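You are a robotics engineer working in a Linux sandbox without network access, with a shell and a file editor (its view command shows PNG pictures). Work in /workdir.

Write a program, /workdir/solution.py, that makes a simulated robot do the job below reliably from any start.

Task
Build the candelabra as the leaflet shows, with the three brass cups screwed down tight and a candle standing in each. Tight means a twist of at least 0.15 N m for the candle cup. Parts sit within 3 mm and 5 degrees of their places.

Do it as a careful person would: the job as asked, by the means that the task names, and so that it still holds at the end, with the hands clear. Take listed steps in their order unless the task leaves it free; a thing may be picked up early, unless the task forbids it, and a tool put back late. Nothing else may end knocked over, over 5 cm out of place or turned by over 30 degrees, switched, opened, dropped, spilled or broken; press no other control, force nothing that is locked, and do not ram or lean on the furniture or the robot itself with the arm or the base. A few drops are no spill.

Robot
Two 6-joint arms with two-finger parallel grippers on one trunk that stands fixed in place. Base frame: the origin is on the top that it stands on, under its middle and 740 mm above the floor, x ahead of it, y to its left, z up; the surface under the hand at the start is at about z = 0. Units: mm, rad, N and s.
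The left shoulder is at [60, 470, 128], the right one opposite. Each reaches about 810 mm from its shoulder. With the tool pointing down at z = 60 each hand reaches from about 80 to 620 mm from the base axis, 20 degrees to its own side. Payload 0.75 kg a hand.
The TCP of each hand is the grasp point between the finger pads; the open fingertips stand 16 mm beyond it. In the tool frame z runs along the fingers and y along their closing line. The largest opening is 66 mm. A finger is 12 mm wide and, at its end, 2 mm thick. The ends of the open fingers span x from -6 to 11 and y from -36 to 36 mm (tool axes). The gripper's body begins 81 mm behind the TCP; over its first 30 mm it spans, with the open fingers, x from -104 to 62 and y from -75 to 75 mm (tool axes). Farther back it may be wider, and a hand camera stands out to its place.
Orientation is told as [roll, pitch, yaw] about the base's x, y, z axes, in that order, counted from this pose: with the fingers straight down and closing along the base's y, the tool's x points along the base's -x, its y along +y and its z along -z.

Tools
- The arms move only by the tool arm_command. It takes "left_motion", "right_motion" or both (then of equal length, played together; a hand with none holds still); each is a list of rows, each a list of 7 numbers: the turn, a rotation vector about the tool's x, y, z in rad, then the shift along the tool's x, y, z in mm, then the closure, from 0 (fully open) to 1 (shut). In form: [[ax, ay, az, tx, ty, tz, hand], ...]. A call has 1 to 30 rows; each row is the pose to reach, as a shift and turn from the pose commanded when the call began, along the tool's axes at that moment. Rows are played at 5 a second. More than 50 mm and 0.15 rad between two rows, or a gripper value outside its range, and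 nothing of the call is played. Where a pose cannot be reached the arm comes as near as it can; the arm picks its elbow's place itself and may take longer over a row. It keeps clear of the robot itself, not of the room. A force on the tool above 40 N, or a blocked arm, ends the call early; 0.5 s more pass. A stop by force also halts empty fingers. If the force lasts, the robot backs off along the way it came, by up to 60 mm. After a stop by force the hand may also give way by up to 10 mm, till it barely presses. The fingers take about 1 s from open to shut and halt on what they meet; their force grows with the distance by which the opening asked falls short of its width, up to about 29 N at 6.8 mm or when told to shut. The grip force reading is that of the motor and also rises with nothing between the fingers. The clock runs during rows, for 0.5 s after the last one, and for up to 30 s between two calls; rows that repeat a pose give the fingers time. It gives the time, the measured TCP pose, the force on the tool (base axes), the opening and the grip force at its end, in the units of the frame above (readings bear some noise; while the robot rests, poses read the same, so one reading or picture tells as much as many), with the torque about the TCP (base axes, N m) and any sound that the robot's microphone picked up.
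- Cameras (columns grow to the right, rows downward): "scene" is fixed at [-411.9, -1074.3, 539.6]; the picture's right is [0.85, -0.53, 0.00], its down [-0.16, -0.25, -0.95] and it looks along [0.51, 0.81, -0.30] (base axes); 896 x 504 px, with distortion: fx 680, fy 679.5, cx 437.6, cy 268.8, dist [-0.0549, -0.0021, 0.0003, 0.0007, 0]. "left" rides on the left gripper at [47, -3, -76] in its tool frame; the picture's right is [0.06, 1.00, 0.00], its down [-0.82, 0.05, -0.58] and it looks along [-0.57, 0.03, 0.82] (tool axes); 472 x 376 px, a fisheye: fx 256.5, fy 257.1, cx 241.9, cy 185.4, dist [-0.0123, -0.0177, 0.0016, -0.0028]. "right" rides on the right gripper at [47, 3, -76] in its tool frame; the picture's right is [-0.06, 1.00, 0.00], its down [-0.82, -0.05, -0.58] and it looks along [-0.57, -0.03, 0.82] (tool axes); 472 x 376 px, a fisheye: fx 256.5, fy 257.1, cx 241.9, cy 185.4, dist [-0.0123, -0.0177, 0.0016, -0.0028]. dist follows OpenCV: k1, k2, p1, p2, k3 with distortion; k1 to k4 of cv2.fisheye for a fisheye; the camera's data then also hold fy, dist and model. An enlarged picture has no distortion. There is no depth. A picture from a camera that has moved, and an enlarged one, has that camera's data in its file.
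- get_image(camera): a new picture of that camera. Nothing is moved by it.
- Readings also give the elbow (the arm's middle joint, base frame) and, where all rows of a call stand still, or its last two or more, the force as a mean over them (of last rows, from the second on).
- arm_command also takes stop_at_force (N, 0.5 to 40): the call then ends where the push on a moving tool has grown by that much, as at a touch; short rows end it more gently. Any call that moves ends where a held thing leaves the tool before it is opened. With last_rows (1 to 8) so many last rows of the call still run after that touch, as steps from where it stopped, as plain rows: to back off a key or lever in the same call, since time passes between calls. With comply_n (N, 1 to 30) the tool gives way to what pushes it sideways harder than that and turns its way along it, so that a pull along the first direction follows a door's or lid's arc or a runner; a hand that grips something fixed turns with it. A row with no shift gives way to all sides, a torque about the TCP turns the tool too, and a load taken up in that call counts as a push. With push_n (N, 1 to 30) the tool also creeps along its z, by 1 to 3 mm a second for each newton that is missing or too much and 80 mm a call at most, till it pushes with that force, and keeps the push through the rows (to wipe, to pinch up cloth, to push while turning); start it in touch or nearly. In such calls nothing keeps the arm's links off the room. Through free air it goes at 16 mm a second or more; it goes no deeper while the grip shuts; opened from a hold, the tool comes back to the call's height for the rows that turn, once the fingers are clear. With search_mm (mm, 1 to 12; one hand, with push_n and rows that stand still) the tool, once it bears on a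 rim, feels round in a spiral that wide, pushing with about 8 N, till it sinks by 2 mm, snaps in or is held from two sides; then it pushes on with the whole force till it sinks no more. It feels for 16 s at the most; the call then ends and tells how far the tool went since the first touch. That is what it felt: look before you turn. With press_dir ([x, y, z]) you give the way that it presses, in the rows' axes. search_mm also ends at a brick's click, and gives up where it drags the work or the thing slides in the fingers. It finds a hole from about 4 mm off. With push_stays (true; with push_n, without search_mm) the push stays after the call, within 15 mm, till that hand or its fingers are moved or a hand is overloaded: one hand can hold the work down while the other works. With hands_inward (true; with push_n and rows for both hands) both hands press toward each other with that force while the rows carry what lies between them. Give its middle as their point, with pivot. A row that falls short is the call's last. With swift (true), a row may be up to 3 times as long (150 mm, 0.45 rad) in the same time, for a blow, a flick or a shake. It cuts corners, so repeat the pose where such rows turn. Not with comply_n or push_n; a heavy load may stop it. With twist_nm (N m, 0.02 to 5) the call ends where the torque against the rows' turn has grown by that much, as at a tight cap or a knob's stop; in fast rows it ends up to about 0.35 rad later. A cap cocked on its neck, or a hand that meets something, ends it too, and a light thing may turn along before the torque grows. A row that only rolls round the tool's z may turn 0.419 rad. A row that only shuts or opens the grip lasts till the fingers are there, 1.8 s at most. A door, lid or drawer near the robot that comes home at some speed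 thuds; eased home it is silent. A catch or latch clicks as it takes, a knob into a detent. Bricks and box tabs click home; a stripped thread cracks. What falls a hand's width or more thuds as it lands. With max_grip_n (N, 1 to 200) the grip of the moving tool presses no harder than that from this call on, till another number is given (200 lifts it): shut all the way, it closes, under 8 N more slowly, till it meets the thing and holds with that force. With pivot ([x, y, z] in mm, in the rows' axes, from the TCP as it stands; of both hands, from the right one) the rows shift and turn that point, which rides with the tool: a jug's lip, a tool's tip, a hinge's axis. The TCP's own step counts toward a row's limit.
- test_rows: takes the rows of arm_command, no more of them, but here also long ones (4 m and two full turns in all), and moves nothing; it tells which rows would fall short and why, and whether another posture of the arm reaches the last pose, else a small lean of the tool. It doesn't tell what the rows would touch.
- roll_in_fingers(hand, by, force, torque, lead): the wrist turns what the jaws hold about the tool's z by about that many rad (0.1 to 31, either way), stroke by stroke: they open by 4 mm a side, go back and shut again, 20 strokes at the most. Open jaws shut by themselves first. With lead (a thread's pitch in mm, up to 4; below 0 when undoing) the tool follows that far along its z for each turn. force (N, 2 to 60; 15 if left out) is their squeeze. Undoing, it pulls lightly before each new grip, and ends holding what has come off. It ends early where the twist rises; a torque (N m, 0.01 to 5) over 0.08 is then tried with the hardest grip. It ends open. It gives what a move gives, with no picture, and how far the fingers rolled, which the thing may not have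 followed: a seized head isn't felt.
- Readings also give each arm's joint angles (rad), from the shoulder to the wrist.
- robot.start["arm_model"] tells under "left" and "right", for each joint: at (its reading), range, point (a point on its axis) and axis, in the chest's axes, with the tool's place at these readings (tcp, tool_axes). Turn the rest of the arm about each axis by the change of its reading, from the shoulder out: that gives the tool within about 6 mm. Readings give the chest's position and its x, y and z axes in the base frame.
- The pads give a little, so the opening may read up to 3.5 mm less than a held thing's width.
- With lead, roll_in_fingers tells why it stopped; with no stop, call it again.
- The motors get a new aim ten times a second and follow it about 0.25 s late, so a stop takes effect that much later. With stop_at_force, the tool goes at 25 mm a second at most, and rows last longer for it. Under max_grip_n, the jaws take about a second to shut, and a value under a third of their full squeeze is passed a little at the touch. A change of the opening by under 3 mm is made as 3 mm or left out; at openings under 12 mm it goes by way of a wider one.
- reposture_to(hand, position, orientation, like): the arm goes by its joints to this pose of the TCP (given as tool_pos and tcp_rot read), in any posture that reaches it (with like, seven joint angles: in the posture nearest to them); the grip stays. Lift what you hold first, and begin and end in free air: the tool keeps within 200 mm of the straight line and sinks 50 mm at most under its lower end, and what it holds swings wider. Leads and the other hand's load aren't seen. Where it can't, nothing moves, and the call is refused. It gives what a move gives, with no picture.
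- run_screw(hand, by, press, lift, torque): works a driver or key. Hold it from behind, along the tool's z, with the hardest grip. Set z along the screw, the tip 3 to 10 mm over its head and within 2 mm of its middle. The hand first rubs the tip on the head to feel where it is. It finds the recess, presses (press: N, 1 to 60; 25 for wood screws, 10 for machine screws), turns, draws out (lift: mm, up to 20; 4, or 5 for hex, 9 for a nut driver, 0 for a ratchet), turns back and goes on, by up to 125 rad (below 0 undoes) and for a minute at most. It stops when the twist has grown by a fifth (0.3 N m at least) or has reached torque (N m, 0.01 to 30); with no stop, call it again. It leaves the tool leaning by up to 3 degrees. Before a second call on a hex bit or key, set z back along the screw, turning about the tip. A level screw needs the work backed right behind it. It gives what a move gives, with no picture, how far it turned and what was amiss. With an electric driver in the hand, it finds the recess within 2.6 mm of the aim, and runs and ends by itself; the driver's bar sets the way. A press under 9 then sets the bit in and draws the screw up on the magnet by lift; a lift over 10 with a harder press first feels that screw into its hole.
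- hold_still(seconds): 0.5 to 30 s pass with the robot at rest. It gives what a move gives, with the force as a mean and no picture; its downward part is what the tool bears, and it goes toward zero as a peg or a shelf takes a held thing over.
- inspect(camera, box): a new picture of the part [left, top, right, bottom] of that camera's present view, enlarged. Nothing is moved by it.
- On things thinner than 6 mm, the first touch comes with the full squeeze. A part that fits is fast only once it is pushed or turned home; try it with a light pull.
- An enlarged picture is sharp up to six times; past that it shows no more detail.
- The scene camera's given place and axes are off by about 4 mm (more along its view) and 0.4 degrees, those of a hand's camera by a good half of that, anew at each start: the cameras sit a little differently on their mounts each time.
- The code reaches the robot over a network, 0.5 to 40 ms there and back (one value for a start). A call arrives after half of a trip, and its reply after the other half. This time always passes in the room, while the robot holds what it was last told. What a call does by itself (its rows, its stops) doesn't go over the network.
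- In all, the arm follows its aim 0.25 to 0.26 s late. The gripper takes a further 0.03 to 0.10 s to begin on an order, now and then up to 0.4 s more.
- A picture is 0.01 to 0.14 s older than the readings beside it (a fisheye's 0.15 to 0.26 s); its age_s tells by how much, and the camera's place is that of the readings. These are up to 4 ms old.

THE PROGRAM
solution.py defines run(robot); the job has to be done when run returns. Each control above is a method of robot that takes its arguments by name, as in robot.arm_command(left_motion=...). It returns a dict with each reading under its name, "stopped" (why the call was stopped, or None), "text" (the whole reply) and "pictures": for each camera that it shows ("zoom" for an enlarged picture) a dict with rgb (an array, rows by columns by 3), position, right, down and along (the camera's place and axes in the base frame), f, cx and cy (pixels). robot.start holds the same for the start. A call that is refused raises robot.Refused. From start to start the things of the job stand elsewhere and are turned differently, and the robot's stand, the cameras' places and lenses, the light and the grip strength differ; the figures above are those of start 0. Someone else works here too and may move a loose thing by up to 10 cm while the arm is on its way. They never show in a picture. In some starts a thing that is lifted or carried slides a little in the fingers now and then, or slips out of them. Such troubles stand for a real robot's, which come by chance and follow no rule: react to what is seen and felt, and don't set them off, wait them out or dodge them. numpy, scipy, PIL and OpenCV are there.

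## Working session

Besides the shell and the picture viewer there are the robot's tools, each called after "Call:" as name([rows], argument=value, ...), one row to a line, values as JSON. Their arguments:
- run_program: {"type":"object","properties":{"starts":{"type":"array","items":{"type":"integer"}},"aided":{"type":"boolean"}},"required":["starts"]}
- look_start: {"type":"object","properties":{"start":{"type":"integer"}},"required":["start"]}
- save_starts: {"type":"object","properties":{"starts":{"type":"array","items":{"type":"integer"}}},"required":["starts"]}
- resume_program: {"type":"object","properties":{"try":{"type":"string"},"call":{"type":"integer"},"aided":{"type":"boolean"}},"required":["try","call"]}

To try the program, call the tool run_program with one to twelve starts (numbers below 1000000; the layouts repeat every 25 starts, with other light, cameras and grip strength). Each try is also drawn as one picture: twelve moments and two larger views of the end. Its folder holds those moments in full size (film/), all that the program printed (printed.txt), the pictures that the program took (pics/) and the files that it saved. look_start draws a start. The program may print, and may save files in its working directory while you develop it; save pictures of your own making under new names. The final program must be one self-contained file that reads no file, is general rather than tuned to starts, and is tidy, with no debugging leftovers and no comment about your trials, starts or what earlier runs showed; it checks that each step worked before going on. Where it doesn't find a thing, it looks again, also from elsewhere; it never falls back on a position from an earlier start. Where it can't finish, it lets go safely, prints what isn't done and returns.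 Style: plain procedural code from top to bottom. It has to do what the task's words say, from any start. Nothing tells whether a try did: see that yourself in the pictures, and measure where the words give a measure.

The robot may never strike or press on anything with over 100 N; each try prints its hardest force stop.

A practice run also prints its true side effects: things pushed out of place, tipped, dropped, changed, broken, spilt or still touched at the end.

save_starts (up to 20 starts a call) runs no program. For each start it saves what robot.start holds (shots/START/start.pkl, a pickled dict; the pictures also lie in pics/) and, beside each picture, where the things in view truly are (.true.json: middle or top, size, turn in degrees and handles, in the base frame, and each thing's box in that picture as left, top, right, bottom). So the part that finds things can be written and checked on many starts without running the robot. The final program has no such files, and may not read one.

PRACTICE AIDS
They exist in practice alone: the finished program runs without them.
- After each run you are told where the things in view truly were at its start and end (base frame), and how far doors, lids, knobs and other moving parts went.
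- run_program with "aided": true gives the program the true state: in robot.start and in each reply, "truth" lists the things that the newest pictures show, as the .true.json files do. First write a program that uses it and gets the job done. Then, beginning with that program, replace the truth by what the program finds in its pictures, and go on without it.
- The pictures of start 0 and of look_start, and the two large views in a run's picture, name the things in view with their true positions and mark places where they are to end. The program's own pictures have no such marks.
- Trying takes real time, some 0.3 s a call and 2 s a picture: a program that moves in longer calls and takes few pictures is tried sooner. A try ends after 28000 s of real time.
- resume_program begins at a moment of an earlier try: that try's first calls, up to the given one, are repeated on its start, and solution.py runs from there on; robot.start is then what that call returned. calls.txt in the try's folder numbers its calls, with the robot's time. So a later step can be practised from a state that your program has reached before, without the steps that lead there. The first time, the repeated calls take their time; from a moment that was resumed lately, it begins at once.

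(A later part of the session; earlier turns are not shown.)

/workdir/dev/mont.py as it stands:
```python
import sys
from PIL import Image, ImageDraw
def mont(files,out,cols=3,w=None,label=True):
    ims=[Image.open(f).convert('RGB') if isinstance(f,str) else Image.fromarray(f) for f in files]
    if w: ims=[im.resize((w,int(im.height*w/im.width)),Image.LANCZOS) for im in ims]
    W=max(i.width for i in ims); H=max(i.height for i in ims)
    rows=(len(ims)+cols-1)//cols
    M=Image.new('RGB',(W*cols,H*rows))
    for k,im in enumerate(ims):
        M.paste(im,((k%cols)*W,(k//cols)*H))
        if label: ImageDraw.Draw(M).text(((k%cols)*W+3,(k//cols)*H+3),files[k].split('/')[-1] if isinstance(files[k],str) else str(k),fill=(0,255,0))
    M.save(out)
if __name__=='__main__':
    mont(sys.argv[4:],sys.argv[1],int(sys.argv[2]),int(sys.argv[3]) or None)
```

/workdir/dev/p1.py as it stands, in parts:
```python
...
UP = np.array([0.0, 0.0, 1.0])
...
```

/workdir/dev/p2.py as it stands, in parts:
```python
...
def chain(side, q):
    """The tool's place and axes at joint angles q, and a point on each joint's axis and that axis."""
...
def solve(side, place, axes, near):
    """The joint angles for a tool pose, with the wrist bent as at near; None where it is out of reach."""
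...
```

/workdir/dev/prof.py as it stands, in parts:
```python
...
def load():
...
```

```bash
cd /workdir; cat > dev/an5.py <<'E'
import pickle,sys,numpy as np
sys.path.insert(0,'dev')
exec(open('dev/p1.py').read()+open('dev/p2.py').read())
np.set_printoptions(precision=1,suppress=True,linewidth=220,floatmode='fixed',sign=' ')
for s in (2,10,22):
    R=pickle.load(open(f'runs/013_start{s}/fr.pkl','rb'))
    q,d,e0,e1,e2,e3,e4,e5=(np.array(x) for x in zip(*R))
    sg=np.sign(d)
    c=(e1+e2)/2*1e3; h=(e1-e2)/2*sg*1e3; c2=(e3+e4)/2*1e3; h2=(e3-e4)/2*sg*1e3
    print('start',s)
    print(' centre',c.mean(0),c.std(0)); print(' half  ',h.mean(0),h.std(0)); print(' half fast',h2.mean(0),h2.std(0)); print(' c fast-slow',(c2-c).mean(0),(c2-c).std(0)); print(' hold',((e5-e4)*1e3).std(0),' travel-centre',(e0*1e3-c).std(0))
    F=[]
    for qq in q:
        p,a,pts,ax=chain('right',qq)
        def tq(j,x): return np.cross(x-pts[j],-UP)@ax[j]
        com=pts[3]+a[:,2]*100-a[:,0]*20
        F.append([[tq(j,pts[2]) if j<2 else 0,tq(j,pts[3]) if j<3 else 0,tq(j,com)] for j in range(6)])
    F=np.array(F)
    for j in (1,2,3,4):
        X=np.c_[np.ones(len(q)),F[:,j,2]/100] if j>2 else np.c_[np.ones(len(q)),F[:,j,1]/100,F[:,j,2]/100]
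        for nm,y in (('c',c[:,j]),('h',h[:,j]),('h2',h2[:,j])):
            XX=X if nm=='c' else np.abs(X)
            w=np.linalg.lstsq(XX,y,rcond=None)[0]
            print('  j',j,nm,w,'res',(y-XX@w).std().round(1),end=' | ')
        print()
    if s==2:
        o=np.argsort(F[:,1,2])
        for k in o: print(F[k,1:5,2].round(),c[k],h[k],h2[k])
E
python3 dev/an5.py
```

```text
start 2
 centre [ -2.5 -24.0  23.3  -7.1 -23.3   1.5] [  1.5  16.2  22.9   6.7  10.7   9.2]
 half   [  1.8  11.2   3.9   3.4   3.5   2.1] [ 1.0  3.7  4.1  1.9  3.4  2.4]
 half fast [  1.8  12.5   5.0   3.8   4.4   3.2] [ 1.4  4.0  4.0  2.4  2.3  3.0]
 c fast-slow [-0.4  0.7 -1.5  0.9  0.5  0.0] [ 1.6  3.4  5.6  2.6  4.3  3.5]
 hold [ 0.7  1.6  3.3  1.5  2.1  1.8]  travel-centre [  3.6  13.3  10.3   5.6   5.3   6.6]
  j 1 c [ 15.4 -28.0  15.7] res 9.8 |   j 1 h [ 1.1  2.9 -0.1] res 2.4 |   j 1 h2 [ 0.8  4.4 -1.1] res 2.1 | 
  j 2 c [ 54.8  15.2 -23.2] res 22.5 |   j 2 h [30.9 -5.4 -3.6] res 3.8 |   j 2 h2 [-16.6   0.6   6.2] res 3.7 | 
  j 3 c [ -8.2 -17.4] res 4.0 |   j 3 h [ 2.2  4.6] res 1.8 |   j 3 h2 [ 4.3 -2.0] res 2.4 | 
  j 4 c [-21.5  -5.3] res 10.6 |   j 4 h [ 2.0  4.2] res 3.3 |   j 4 h2 [ 4.7 -1.1] res 2.2 | 
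[ 233.0  319.0   11.0   39.0] [ -3.0  -8.2  11.0  -9.0 -20.3   4.1] [ 1.8  6.7  7.3  4.8  2.7 -1.3] [-0.5  8.9  6.0  5.6  2.7  0.9]
[ 242.0  317.0   25.0   23.0] [ -1.1 -11.2   9.9 -10.5 -14.9   6.4] [ 2.0  5.9  7.4  1.1  3.6  3.5] [-0.4  6.9  8.9  4.6  7.2  4.0]
[ 250.0  283.0   19.0   24.0] [ -5.3  -6.5   9.7  -9.3 -20.5   6.5] [-0.3  6.8  8.0 -0.1  0.7  6.3] [ 0.4  5.1  4.2  0.2  7.1  6.8]
[259.0 296.0 -39.0  24.0] [ -2.4  -5.4   8.2  -0.2 -23.7  -1.4] [ 1.5  6.8  7.9  4.2  4.6  6.1] [ 0.9  8.5  7.7  5.6  3.5  6.3]
[287.0 346.0 -44.0  44.0] [ -3.6 -16.7  12.6  -1.6 -18.5  -4.6] [ 3.5  5.6  3.9  1.8  7.9  2.8] [ 3.7  8.1  8.3  4.3  5.3  4.1]
[289.0 311.0 -31.0  12.0] [ -0.8 -18.3  16.3  -5.9 -18.2   1.4] [  2.6  10.7   3.3   3.7   1.1   4.5] [ 3.5  9.8  5.9  2.4  5.1  0.8]
[ 294.0  326.0   42.0   25.0] [ -1.1 -18.6  17.4 -10.6 -18.2   6.8] [ 0.5  6.4  5.1  5.9  6.4  6.0] [ 2.6  6.7  5.6  3.6  4.4  2.4]
[339.0 328.0 -11.0  28.0] [  0.2 -17.3  14.1  -8.7 -19.1   6.5] [ 2.1  9.7  7.5  2.4  4.9  1.8] [ 2.9  9.3  6.1  5.6  3.5  1.8]
[342.0 305.0 -33.0   6.0] [ -3.4 -18.6  15.6  -4.1 -21.7  -1.8] [  1.3  10.5   5.6   3.2   4.0   0.8] [  1.7  13.4   2.0   1.6   5.8   2.0]
[ 349.0  346.0   14.0   47.0] [ -5.2 -16.8  13.9  -3.9 -19.0   1.7] [  0.8  10.9   4.8   4.6   6.0   3.2] [  2.8  12.5   4.2   2.3   3.1   5.2]
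[ 394.0  329.0   33.0   36.0] [ -2.6 -16.0  12.2 -15.6 -16.4  15.0] [ 0.4  9.2  8.0  5.5  2.7  4.8] [  1.6  12.1   3.6   4.4   6.6   4.3]
[ 407.0  319.0    9.0   20.0] [ -2.1 -21.9  17.7  -5.8 -18.6   0.9] [  1.3  14.2   4.1   2.4   1.4   1.7] [  1.0  13.5   3.4   3.2   1.4   0.5]
[413.0 314.0 -11.0  69.0] [ -1.1 -11.6   4.9  -9.3 -21.3   7.8] [ 0.9 12.3  5.9  3.3  3.1 -1.6] [ 1.2  9.0  7.1 -0.6  4.0  3.5]
[419.0 303.0  57.0  -1.0] [ -2.9 -12.2   8.2 -29.8  -7.2  30.5] [  1.8  12.1   5.5   7.0   3.8   3.5] [  2.0  13.3   7.3   6.6   4.9   8.7]
[430.0 345.0  -1.0  78.0] [ -3.1 -15.0   8.9 -13.4 -19.4   6.4] [ 2.9 12.6  4.8 -1.7  3.4  0.2] [ 6.3 16.7 -0.6 10.3  5.9 12.8]
[434.0 300.0 -27.0  12.0] [ -2.5 -28.4  27.6  -4.7 -21.0  -3.9] [ 2.8 13.7 -3.6  3.0 -3.8  2.9] [  2.5  13.7   2.4   2.9   2.5   5.0]
[441.0 366.0 -26.0  65.0] [ -2.8 -23.0  15.8  -2.2 -20.8  -3.6] [ 1.3  9.5  3.7  5.3  1.4 -0.7] [  0.8  12.9   7.2   6.4   5.3   1.4]
[459.0 351.0 -28.0  59.0] [ -2.9 -18.0  12.0   3.2 -23.6  -3.4] [ 1.8 11.4  5.3  2.4  3.8 -2.8] [ 0.8 10.8  6.8  5.8  1.8 -2.6]
[495.0 346.0 -38.0  43.0] [ -4.0 -23.5  15.4   2.2 -19.7  -9.3] [  3.2  16.3   1.7   3.3   5.0   1.3] [ 0.6 12.9  5.4 -1.2  4.4  3.1]
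[503.0 293.0  -3.0  23.0] [ -0.3 -70.4  99.9  -7.9 -60.4  -0.8] [ 3.8  9.3  3.1  3.5 -0.7  1.5] [ 2.0 19.5 -4.5  3.0  9.0  1.0]
[ 511.0  332.0   23.0   32.0] [ -1.1 -27.0  22.0  -9.9 -21.8   1.2] [ 1.5 19.3 -4.8  2.9  8.1  0.4] [  1.1  12.8   5.7   5.2   3.5   0.5]
[515.0 300.0 -26.0  19.0] [ -0.0 -53.5  68.7  -9.1 -42.7  -1.9] [  1.9  12.9   0.5   1.4   0.3   2.6] [ 2.1 19.8 -5.9  3.9  8.1  1.6]
[ 525.0  325.0   36.0   29.0] [ -1.3 -23.5  13.5 -13.5 -16.8  10.2] [ 0.6 12.8  2.7  6.0  8.4 -0.9] [  1.1  15.8   6.2   4.5   4.6   1.8]
[528.0 319.0 -70.0  21.0] [ -4.8 -35.5  27.1   3.5 -22.5 -12.2] [  1.6  13.8   3.9   3.3   5.0   1.5] [ 1.4 20.0 13.5  1.9 -1.0  4.8]
[560.0 325.0 -45.0  44.0] [ -4.5 -60.9  74.5  -3.0 -44.7 -20.0] [ 1.3 20.3  9.4  5.4 -4.1  4.1] [  1.6  14.5   3.6   2.1   0.4   1.7]
[620.0 369.0  -1.0  74.0] [ -3.6 -45.7  48.1  -4.9 -35.0  -2.1] [ 3.1 11.6 -8.6  4.0 10.7  3.3] [  2.4  17.4   9.7   3.5   4.1   1.2]
start 10
 centre [ -5.4 -23.4  22.8  -2.8 -25.1  -2.2] [  1.9  16.3  21.6   6.1  10.6   8.3]
 half   [  2.9  12.1   6.1   2.9   2.3   3.1] [ 1.0  3.3  4.0  2.6  2.6  2.7]
 half fast [  3.1  12.7   5.5   3.0   5.0   1.4] [ 1.8  4.5  6.6  2.5  3.5  2.7]
 c fast-slow [-0.2  1.6 -1.8  0.2  1.1 -0.5] [ 1.8  3.4  6.8  2.3  4.2  3.0]
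 hold [ 0.7  1.4  2.5  1.3  2.4  1.7]  travel-centre [  4.0  13.2  12.2   3.7   6.8   5.7]
  j 1 c [ 16.1 -32.8  20.0] res 9.2 |   j 1 h [ 2.5  1.6  0.9] res 2.1 |   j 1 h2 [ 3.7  7.8 -4.8] res 3.2 | 
  j 2 c [ 56.9  23.9 -31.6] res 20.7 |   j 2 h [-8.6 -4.1  8.2] res 3.7 |   j 2 h2 [-3.2 -2.2  4.6] res 6.5 | 
  j 3 c [ -3.8 -15.2] res 3.8 |   j 3 h [ 1.3  5.9] res 2.4 |   j 3 h2 [ 2.3  2.5] res 2.4 | 
  j 4 c [-25.2   0.4] res 10.6 |   j 4 h [ 2.1  0.6] res 2.6 |   j 4 h2 [ 5.2 -0.7] res 3.5 | 
start 22
 centre [ -4.3 -24.8  26.0  -5.2 -25.2  -1.2] [  1.8  16.8  25.2   6.3  11.5   9.0]
 half   [  2.6  12.3   4.4   3.0   4.1   1.4] [ 1.5  3.6  8.8  2.3  3.9  3.6]
 half fast [  1.7  12.4   3.9   3.5   4.9   2.4] [ 1.7  4.2  8.6  2.4  4.4  3.3]
 c fast-slow [-0.5 -0.0  1.0  0.6 -0.7 -1.1] [ 1.7  3.0  5.9  2.6  4.4  2.8]
 hold [ 0.9  0.8  1.6  2.0  1.9  1.6]  travel-centre [  2.6  11.8  10.4   4.9   5.8   6.2]
  j 1 c [ 16.4 -30.4  17.4] res 9.9 |   j 1 h [ 3.1  3.3 -0.7] res 2.4 |   j 1 h2 [ 3.1  6.0 -3.1] res 3.0 | 
  j 2 c [ 66.9  17.7 -28.2] res 24.6 |   j 2 h [-32.5   0.1  11.3] res 8.5 |   j 2 h2 [-11.8  -3.2   7.7] res 8.4 | 
  j 3 c [ -6.1 -15.6] res 4.1 |   j 3 h [ 4.1 -3.9] res 2.2 |   j 3 h2 [ 2.3  4.2] res 2.3 | 
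  j 4 c [-24.8  -1.3] res 11.5 |   j 4 h [ 4.6 -1.5] res 3.9 |   j 4 h2 [ 6.1 -3.6] res 4.4 | 
```

```bash
cd /workdir; cat > dev/an6.py <<'E'
import pickle,sys,numpy as np
exec(open('dev/p1.py').read()+open('dev/p2.py').read())
np.set_printoptions(precision=1,suppress=True,linewidth=220,floatmode='fixed',sign=' ')
for s in (2,10,22):
    R=pickle.load(open(f'runs/013_start{s}/fr.pkl','rb'))
    st=pickle.load(open(f'shots/{s}/start.pkl','rb'))
    p0=np.array(st['right_tool_pos']); print('start',s,p0,np.array(st['right_tcp_rot'])*1e3)
    q,d,e0,e1,e2,e3,e4,e5=(np.array(x) for x in zip(*R))
    c=(e1+e2+e3+e4)/4*1e3
    for mode in ('twist','twist+grav','twist+const','all'):
        A=[];y=[]
        for qq,dd,cc in zip(q,d,c):
            p,a,pts,ax=chain('right',qq+dd/2)
            J=np.r_[np.cross(ax,p0-pts).T,ax.T]
            Ji=np.linalg.inv(J)*np.array([1e3]*3+[1]*3)
            def tq(j,x): return np.cross(x-pts[j],-UP)@ax[j]/100
            com=pts[3]+a[:,2]*100-a[:,0]*20
            G=np.zeros((6,5))
            G[1,0]=tq(1,pts[3]);G[1,1]=tq(1,com);G[2,2]=tq(2,com);G[3,3]=tq(3,com);G[4,4]=tq(4,com)
            A.append(np.c_[Ji,G*(mode in('twist+grav','all')),np.eye(6)*(mode in('twist+const','all'))]);y.append(cc)
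        A=np.vstack(A);y=np.concatenate(y)
        w=np.linalg.solve(A.T@A+1e-3*np.eye(A.shape[1]),A.T@y)
        print('  ',mode,w[:6],w[6:11],w[11:],'res',(y-A@w).reshape(-1,6).std(0))
E
python3 dev/an6.py; head -12 runs/013_start2/calls.txt | cut -c1-400
```

```text
start 2 [ 328.8 -127.9  267.5] [-10.0   9.0   4.0]
   twist [ -0.2   1.9 -10.7 -18.9  -5.2  -4.9] [ 0.0  0.0  0.0  0.0  0.0] [ 0.0  0.0  0.0  0.0  0.0  0.0] res [ 1.9  6.4  5.6  2.0  3.3  3.1]
   twist+grav [ 0.7  0.2 -7.8 -1.2  6.5 -4.7] [-2.6 -2.0 -3.3 -8.2  0.9] [ 0.0  0.0  0.0  0.0  0.0  0.0] res [ 1.4  2.4  3.9  1.6  2.7  2.2]
   twist+const [-0.7  1.0 -9.9 -5.7  5.8 -2.3] [ 0.0  0.0  0.0  0.0  0.0] [ -1.8 -13.9 -12.5   2.4   2.8   0.9] res [ 1.5  4.9  3.9  2.3  2.6  2.6]
   all [-0.3  0.4 -8.2  0.0  8.9 -2.1] [-2.2 -2.2 -3.6 -8.6 -1.1] [-1.9 -3.3  0.6  1.4  1.7  1.0] res [ 1.6  2.3  3.8  1.5  2.6  2.1]
start 10 [ 316.7 -154.1  219.7] [-10.0  12.0   3.0]
   twist [ -0.0   0.5  -9.6 -17.9  -8.4  -5.1] [ 0.0  0.0  0.0  0.0  0.0] [ 0.0  0.0  0.0  0.0  0.0  0.0] res [ 1.9  6.7  4.6  1.3  3.1  2.8]
   twist+grav [ 0.3 -0.5 -7.0  0.2  3.5 -4.9] [-4.4 -0.7 -3.1 -5.7  0.7] [ 0.0  0.0  0.0  0.0  0.0  0.0] res [ 1.4  2.0  3.0  1.4  2.3  2.0]
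   twist+const [ 0.1  0.7 -7.3 -3.3 -1.4 -3.0] [ 0.0  0.0  0.0  0.0  0.0] [ -2.8 -13.1 -11.4  -2.2   1.6  -1.1] res [ 1.6  5.4  3.1  1.6  2.2  2.4]
   all [ 0.1  0.7 -6.2 -1.4 -0.5 -2.9] [-4.6 -0.8 -4.6 -5.0  1.8] [-2.8  5.0  5.6 -2.7 -1.4 -1.0] res [ 1.6  1.9  2.8  1.3  2.2  2.0]
start 22 [ 329.6 -127.0  219.4] [-12.0   8.0   5.0]
   twist [ -0.6   1.2 -10.3 -16.8  -5.4  -4.7] [ 0.0  0.0  0.0  0.0  0.0] [ 0.0  0.0  0.0  0.0  0.0  0.0] res [ 1.9  6.8  7.0  1.6  3.3  2.8]
   twist+grav [-0.4  0.4 -7.3  2.6  7.4 -4.5] [ 0.2 -4.8 -4.3 -7.0  2.9] [ 0.0  0.0  0.0  0.0  0.0  0.0] res [ 0.9  2.2  4.1  1.5  2.5  2.1]
   twist+const [-0.8  1.0 -8.4 -0.1  5.2 -2.8] [ 0.0  0.0  0.0  0.0  0.0] [ -2.2 -16.2 -15.6   0.0   3.8  -0.6] res [ 1.0  5.1  4.0  2.1  2.4  2.6]
   all [-0.6  0.7 -7.0  4.8  7.8 -2.7] [ 0.9 -5.4 -4.7 -7.6 -0.1] [-2.3 -3.2  1.3 -0.9  2.4 -0.6] res [ 1.0  2.3  4.0  1.5  2.3  2.1]
1 1.8 s arm_command
2 4.9 s arm_command
3 8.6 s arm_command
4 13.2 s arm_command
5 16.4 s arm_command
6 18.6 s arm_command
7 20.8 s arm_command
8 21.9 s arm_command
9 23.1 s arm_command
10 24.0 s arm_command
11 28.6 s arm_command
12 32.3 s arm_command
```

```bash
cd /workdir/runs/012_start10; python3 ../../dev/mont.py /workdir/dev/a.png 3 472 v072.jpg v084.jpg v094.jpg v107.jpg v108.jpg v129.jpg; cat ../../dev/prof.py
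```

```text
"bundle fit of sections on the calibration views"
import sys,pickle,re; sys.path.insert(0,'/workdir/dev')
from p1_old import *; from mont import mont
np.set_printoptions(precision=2,suppress=True,linewidth=200)
import os
def samples(pic,objs,k):
    name,t,R=objs[k]; sh=SHAPES[name]; m=t+R@sh['middle']
    if m[2]<-sh['radius']: return None
    if np.abs(pixels(pic,m)-236).max()>236+1.5*sh['radius']*pic['f']/max(m[2],20) or np.linalg.norm(m)>430: return None
    S=outline(sh,-R.T@t,max(.5,5*np.linalg.norm(m)/pic['f']))
    if name=='candle': S=S[S[:,2]>30]
    Q=S[:,:3]@R.T+t; uv=pixels(pic,Q); ok=(Q[:,2]>15)&(uv>4).all(1)&(uv<467).all(1); S,Q,uv=S[ok],Q[ok],uv[ok]
    for n2,t2,R2 in objs:
        ok=~hidden(SHAPES[n2],(Q-t2)@R2,-R2.T@t2); S,Q,uv=S[ok],Q[ok],uv[ok]
    if len(S)<5: return None
    d=unit(pixels(pic,Q+.01*unit(S[:,3:6])@R.T)-uv); n=d[:,::-1]*[-1,1]
    n*=np.sign(((pixels(pic,Q+.01*S[:,6:9]@R.T)-uv)*n).sum(1)+1e-12)[:,None]
    return S,Q,uv,n
def draw(pic,objs,scale=1):
    im=cv2.resize(pic['rgb'],None,fx=scale,fy=scale,interpolation=cv2.INTER_CUBIC)
    for k in range(len(objs)):
        s=samples(pic,objs,k)
        if s is None: continue
        S,Q,uv,n=s; e=S[:,9]>0
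        if not e.any(): continue
        o,q=find_edges(pic,uv[e],n[e],S[e,9],3)
        for u,a,b in zip(uv[e],o,q): cv2.circle(im,tuple(np.int32(((u+.5)*scale-.5)*16)),12,(0,255,0) if abs(a)<1 and b>.2 else (255,0,0),-1,cv2.LINE_AA,4)
    return im
def load():
    if os.path.exists('dev/prof.pkl'): return pickle.load(open('dev/prof.pkl','rb'))
    V=[];O={}
    for s in(3,15,22,10):
        for d in pickle.load(open(f'dev/an2_{s}.pkl','rb'))['data']:
            if d['ql']<.45: continue
            d['s']=s; d['keys']=[]
            for n,p in d['W']:
                off=np.zeros(3); kind=n
                if n=='rod': kind='foot'
                if n=='hub': hub=p
                if n=='stud': kind='hub'; off=p-hub
                key=(s,kind,*np.round(p-off)[:2]); O.setdefault(key,np.zeros(3)); d['keys'].append(key)
            V.append(d)
    return V,O,{k:np.array(v,float) for k,v in SECTIONS.items()}
def objs_of(d,O):
    out=[]
    for (n,p),key in zip(d['W'],d['keys']):
        o=O[key]; out.append((n,d['R'].T@(p+[o[0],o[1],0]-d['c']),d['R'].T))
    return out
FIX={'foot':[(1,0),(1,1),(2,0)],'rod':[(1,0),(2,0),(6,1)],'stem':[(2,1),(15,1),(16,1)],'collar':[(2,1),(5,1),(6,1),(3,0),(4,0)],'hub':[(2,1),(3,0),(4,0)],'pan':[(1,1),(5,0),(4,0),(5,1)],'cup':[(2,1),(9,1),(10,1),(9,0),(8,0)],'candle':[(2,0),(3,0),(5,1)],'stud':[]}
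def step(V,O,sec,reach,free,stats=None):
    for k in sec: SHAPES[k]=make_shape(sec[k])
    idx={};n=0
    for k in sec: idx[k]=n; n+=2*len(sec[k])
    for k in O: idx[k]=n; n+=2
    A=np.zeros((n,n)); b=np.zeros(n); keep=[]; tot=[]
    for d in V:
        pic=prepare(dict(d['pic'])); objs=objs_of(d,O); Js=[];os_=[];qs=[]
        for k,(name,t,R) in enumerate(objs):
            s=samples(pic,objs,k)
            if s is None: continue
            S,Q,uv,nr=s; e=S[:,9]>0; S,Q,uv,nr=S[e],Q[e],uv[e],nr[e]
            if len(S)<3: continue
            o,q=find_edges(pic,uv,nr,S[:,9],reach); Jq=pic['f']/Q[:,2:]*np.c_[nr,-(nr*Q[:,:2]).sum(1)/Q[:,2]]
            J=np.zeros((len(S),6+n)); J[:,:3]=Jq; J[:,3:6]=np.cross(Q,Jq); Jw=Jq@R
            J[:,6+idx[d['keys'][k]]:8+idx[d['keys'][k]]]=Jw[:,:2]
            i=S[:,10].astype(int); f=S[:,11]; rad=(unit(S[:,:2])*Jw[:,:2]).sum(1); r=np.arange(len(S))
            for ii,ff in((i,1-f),((i+1)%len(sec[name]),f)): J[r,6+idx[name]+2*ii]+=rad*ff; J[r,7+idx[name]+2*ii]+=Jw[:,2]*ff
            Js.append(J);os_.append(o);qs.append(q)
            if stats is not None:
                for ii,ff,oo,qq in zip(i,f,o,q): stats.setdefault((name,ii,ff>0),[]).append((abs(oo)<1)*(qq>.2))
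        J=np.vstack(Js);o=np.concatenate(os_);q=np.concatenate(qs); x=np.zeros(6); sg=reach*.25; P=np.diag([.05]*3+[1000.]*3)
        for it in range(4):
            w=q/(1+((o-J[:,:6]@x)/sg)**2)**2/sg**2*.1; x=np.linalg.solve(J[:,:6].T@(J[:,:6]*w[:,None])+P,J[:,:6].T@(w*o))
        H=J.T@(J*w[:,None]); g=J.T@(w*o); Hi=np.linalg.inv(H[:6,:6]+P); d['ql']=np.mean((abs(o-J[:,:6]@x)<1)*(q>.2)); d['I']=H[:6,:6]; tot.append(d['ql'])
        if d['ql']>.5: A+=H[6:,6:]-H[6:,:6]@Hi@H[:6,6:]; b+=g[6:]-H[6:,:6]@Hi@g[:6]
        keep.append((Hi@g[:6],Hi@H[:6,6:]))
    pr=np.zeros(n); cur=np.zeros(n)
    for k in sec:
        p=np.full((len(sec[k]),2),3. if free else 1e6); p[sec[k][:,0]==0]=1e6
        for i,j in FIX[k]: p[i,j]=1e6
        pr[idx[k]:idx[k]+p.size]=p.ravel()
    for k in O: pr[idx[k]:idx[k]+2]=1/.3**2; cur[idx[k]:idx[k]+2]=O[k][:2]
    y=np.linalg.solve(A+np.diag(pr),b-pr*cur)
    for k in sec: sec[k][:,:2]+=y[idx[k]:idx[k]+2*len(sec[k])].reshape(-1,2)
    for k in O: O[k][:2]+=y[idx[k]:idx[k]+2]
    for d,(a,B) in zip(V,keep):
        x=a-B@y; R=d['R']@turn(x[3:]).T; d['c']=d['c']-R@x[:3]; d['R']=R
    print(reach,free,'quality',np.percentile(tot,[5,25,50,75]),flush=True)
if __name__=='__main__':
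    V,O,sec=load()
    if 'reset' in sys.argv: sec={k:np.array(v,float) for k,v in SECTIONS.items()}
    for reach,free in eval(sys.argv[1]): st={}; step(V,O,sec,reach,free,st)
    pickle.dump((V,O,sec),open('dev/prof.pkl','wb'))
    for k in sec:
        f=lambda key: f'{np.mean(st[key]):.2f}'[1:] if len(st.get(key,[]))>20 else '-'
        print(k,' '.join(f"({r[0]:.1f},{r[1]:.1f})[{f((k,i,False))} {f((k,i,True))}]" for i,r in enumerate(sec[k])))
```

View /workdir/dev/a.png

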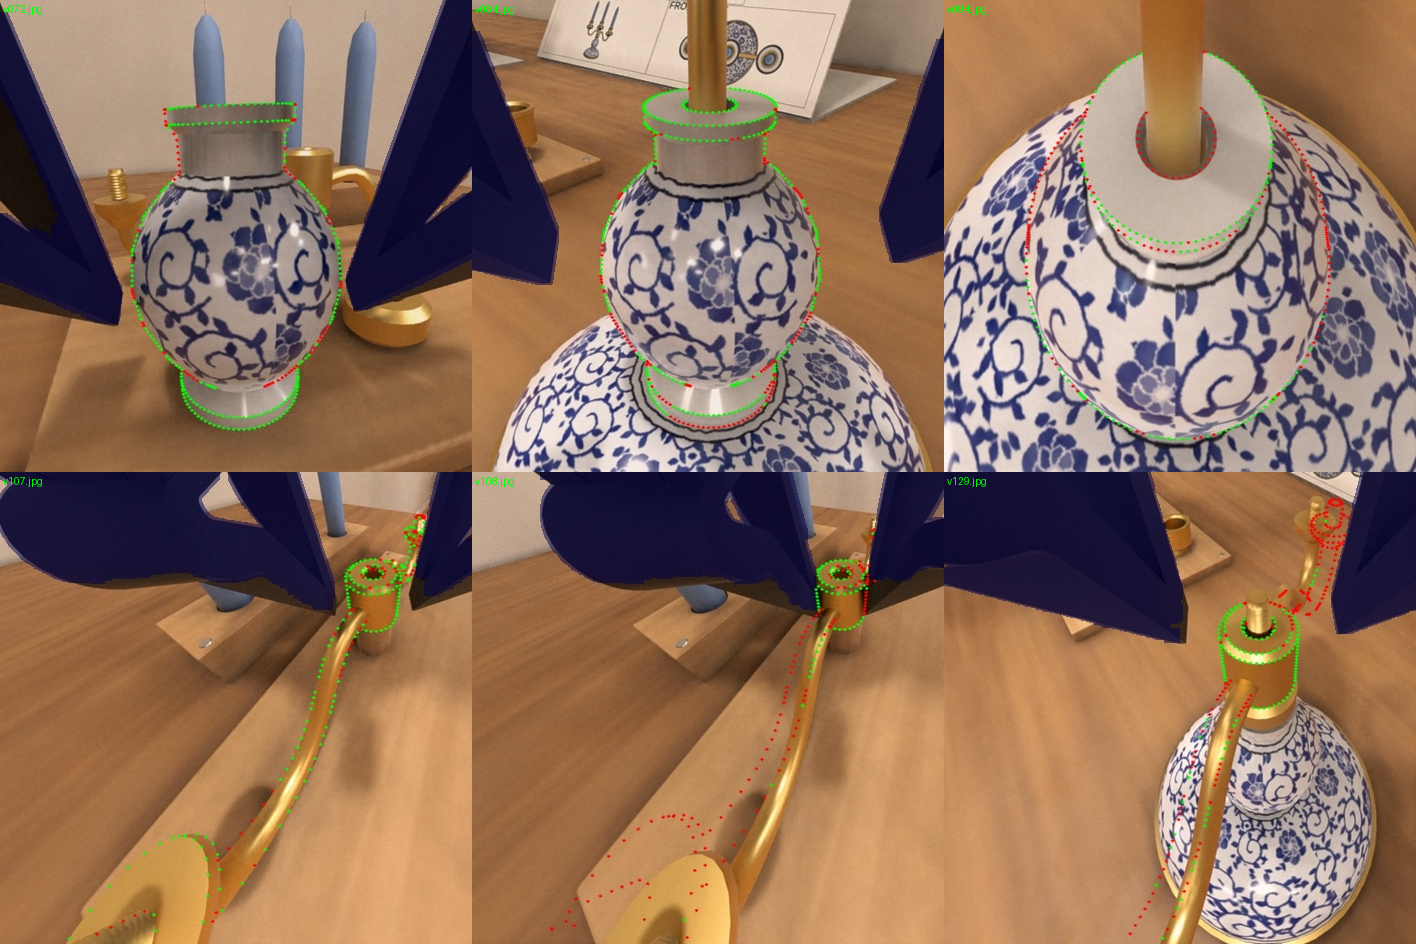

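```bash
cd /workdir; cat > dev/an7.py <<'E'
import pickle,json,glob,numpy as np,cv2
np.set_printoptions(precision=2,suppress=True,linewidth=220)
for s in range(25):
    st=pickle.load(open(f'shots/{s}/start.pkl','rb'))
    out=[]
    for side in('left','right'):
        rgb=st['pictures'][side]['rgb'].astype(float)[::3,::3].reshape(-1,3)
        m=(rgb[:,0]>70)&(rgb[:,0]<245)&(rgb[:,2]<0.75*rgb[:,0])
        r=rgb[m]; out.append(np.r_[np.median(r[:,0]),np.median(r[:,1]/r[:,0]),np.median(r[:,2]/r[:,0]),m.mean()])
    T={}
    for f in glob.glob(f'shots/{s}/pics/*.true.json')+glob.glob(f'shots/{s}/*.true.json'):
        j=json.load(open(f)); j=j if isinstance(j,list) else j.get('things',j)
        for t in j: T[(t['name'],tuple(t.get('centre',t.get('middle',[0]))))]=t
    L=[t for t in T.values() if t['name']=='leaflet']; C=[t for t in T.values() if t['name']=='candle cup']
    txt=''
    if L:
        l=L[0]; a=np.radians(l['yaw']); u=np.array([np.cos(a),np.sin(a)]); v=np.array([-u[1],u[0]]); c=np.array(l['centre'][:2]); w,d=l['size'][0]/2,l['size'][1]/2
        e=[c+u*w*k-v*d for k in(1,-1)]
        txt=f"size{l['size']} front {e[0].round()} {e[1].round()} cupx {max([t['centre'][0] for t in C] or [0])}"
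    print(s,out[0],out[1],txt)
E
python3 dev/an7.py
```

```text
0 [143.     0.73   0.48   0.4 ] [175.     0.73   0.47   0.53] size[420.0, 193.0, 265.0] front [344. 154.] [344. 574.] cupx 282.0
1 [153.     0.74   0.51   0.31] [178.     0.73   0.49   0.54] size[420.0, 193.0, 265.0] front [411. 211.] [548. 608.] cupx 332.0
2 [168.     0.72   0.47   0.49] [167.     0.71   0.46   0.5 ] size[420.0, 193.0, 265.0] front [569. 162.] [562. 582.] cupx 332.0
3 [171.     0.73   0.48   0.43] [176.     0.74   0.48   0.52] size[420.0, 193.0, 265.0] front [549. 119.] [440. 525.] cupx 332.0
4 [162.     0.75   0.51   0.25] [152.     0.71   0.44   0.51] size[420.0, 193.0, 265.0] front [337. 132.] [359. 552.] cupx 282.0
5 [169.     0.73   0.48   0.42] [163.     0.72   0.46   0.52] size[420.0, 193.0, 265.0] front [410. 199.] [417. 619.] cupx 282.0
6 [168.     0.74   0.48   0.47] [165.     0.73   0.46   0.53] size[420.0, 193.0, 265.0] front [548. 100.] [570. 520.] cupx 332.0
7 [173.     0.74   0.49   0.5 ] [189.     0.71   0.47   0.5 ] size[420.0, 193.0, 265.0] front [538. 117.] [465. 531.] cupx 332.0
8 [173.     0.72   0.47   0.46] [151.     0.71   0.44   0.54] size[420.0, 193.0, 265.0] front [485. 196.] [558. 610.] cupx 332.0
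9 [174.     0.75   0.5    0.43] [175.     0.74   0.5    0.51] size[420.0, 193.0, 265.0] front [540.  28.] [511. 447.] cupx 332.0
10 [180.     0.71   0.46   0.48] [166.     0.7    0.44   0.63] size[420.0, 193.0, 265.0] front [550. 172.] [550. 592.] cupx 332.0
11 [140.     0.7    0.43   0.45] [156.     0.71   0.46   0.52] size[420.0, 193.0, 265.0] front [389. 201.] [512. 603.] cupx 282.0
12 [185.     0.71   0.47   0.46] [193.     0.67   0.42   0.69] size[420.0, 193.0, 265.0] front [593. 115.] [456. 512.] cupx 332.0
13 [152.     0.74   0.49   0.44] [186.     0.73   0.48   0.53] size[420.0, 193.0, 265.0] front [538.  77.] [494. 495.] cupx 332.0
14 [172.     0.73   0.47   0.48] [167.     0.72   0.46   0.55] size[420.0, 193.0, 265.0] front [504. 155.] [489. 575.] cupx 332.0
15 [168.     0.72   0.47   0.41] [158.     0.73   0.48   0.51] size[420.0, 193.0, 265.0] front [580.  -6.] [464. 397.] cupx 332.0
16 [155.     0.74   0.5    0.32] [162.     0.71   0.45   0.54] size[420.0, 193.0, 265.0] front [334. 168.] [428. 577.] cupx 282.0
17 [154.     0.76   0.53   0.35] [187.     0.71   0.47   0.53] size[420.0, 193.0, 265.0] front [408. 199.] [524. 602.] cupx 282.0
18 [162.     0.73   0.46   0.43] [154.     0.76   0.5    0.53] size[420.0, 193.0, 265.0] front [571.  66.] [462. 472.] cupx 332.0
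19 [165.     0.77   0.52   0.34] [163.     0.73   0.47   0.49] size[420.0, 193.0, 265.0] front [336. 167.] [445. 573.] cupx 282.0
20 [187.     0.74   0.5    0.39] [169.     0.73   0.47   0.52] size[420.0, 193.0, 265.0] front [383. 206.] [513. 606.] cupx 282.0
21 [171.     0.74   0.49   0.47] [165.     0.69   0.44   0.56] size[420.0, 193.0, 265.0] front [560.  24.] [531. 443.] cupx 332.0
22 [162.     0.69   0.44   0.52] [205.     0.72   0.46   0.56] size[420.0, 193.0, 265.0] front [556.  69.] [455. 476.] cupx 332.0
23 [205.     0.75   0.49   0.37] [184.     0.73   0.47   0.56] size[420.0, 193.0, 265.0] front [500. 161.] [427. 575.] cupx 332.0
24 [164.     0.75   0.51   0.43] [158.     0.72   0.45   0.56] size[420.0, 193.0, 265.0] front [445. 194.] [511. 609.] cupx 332.0
```

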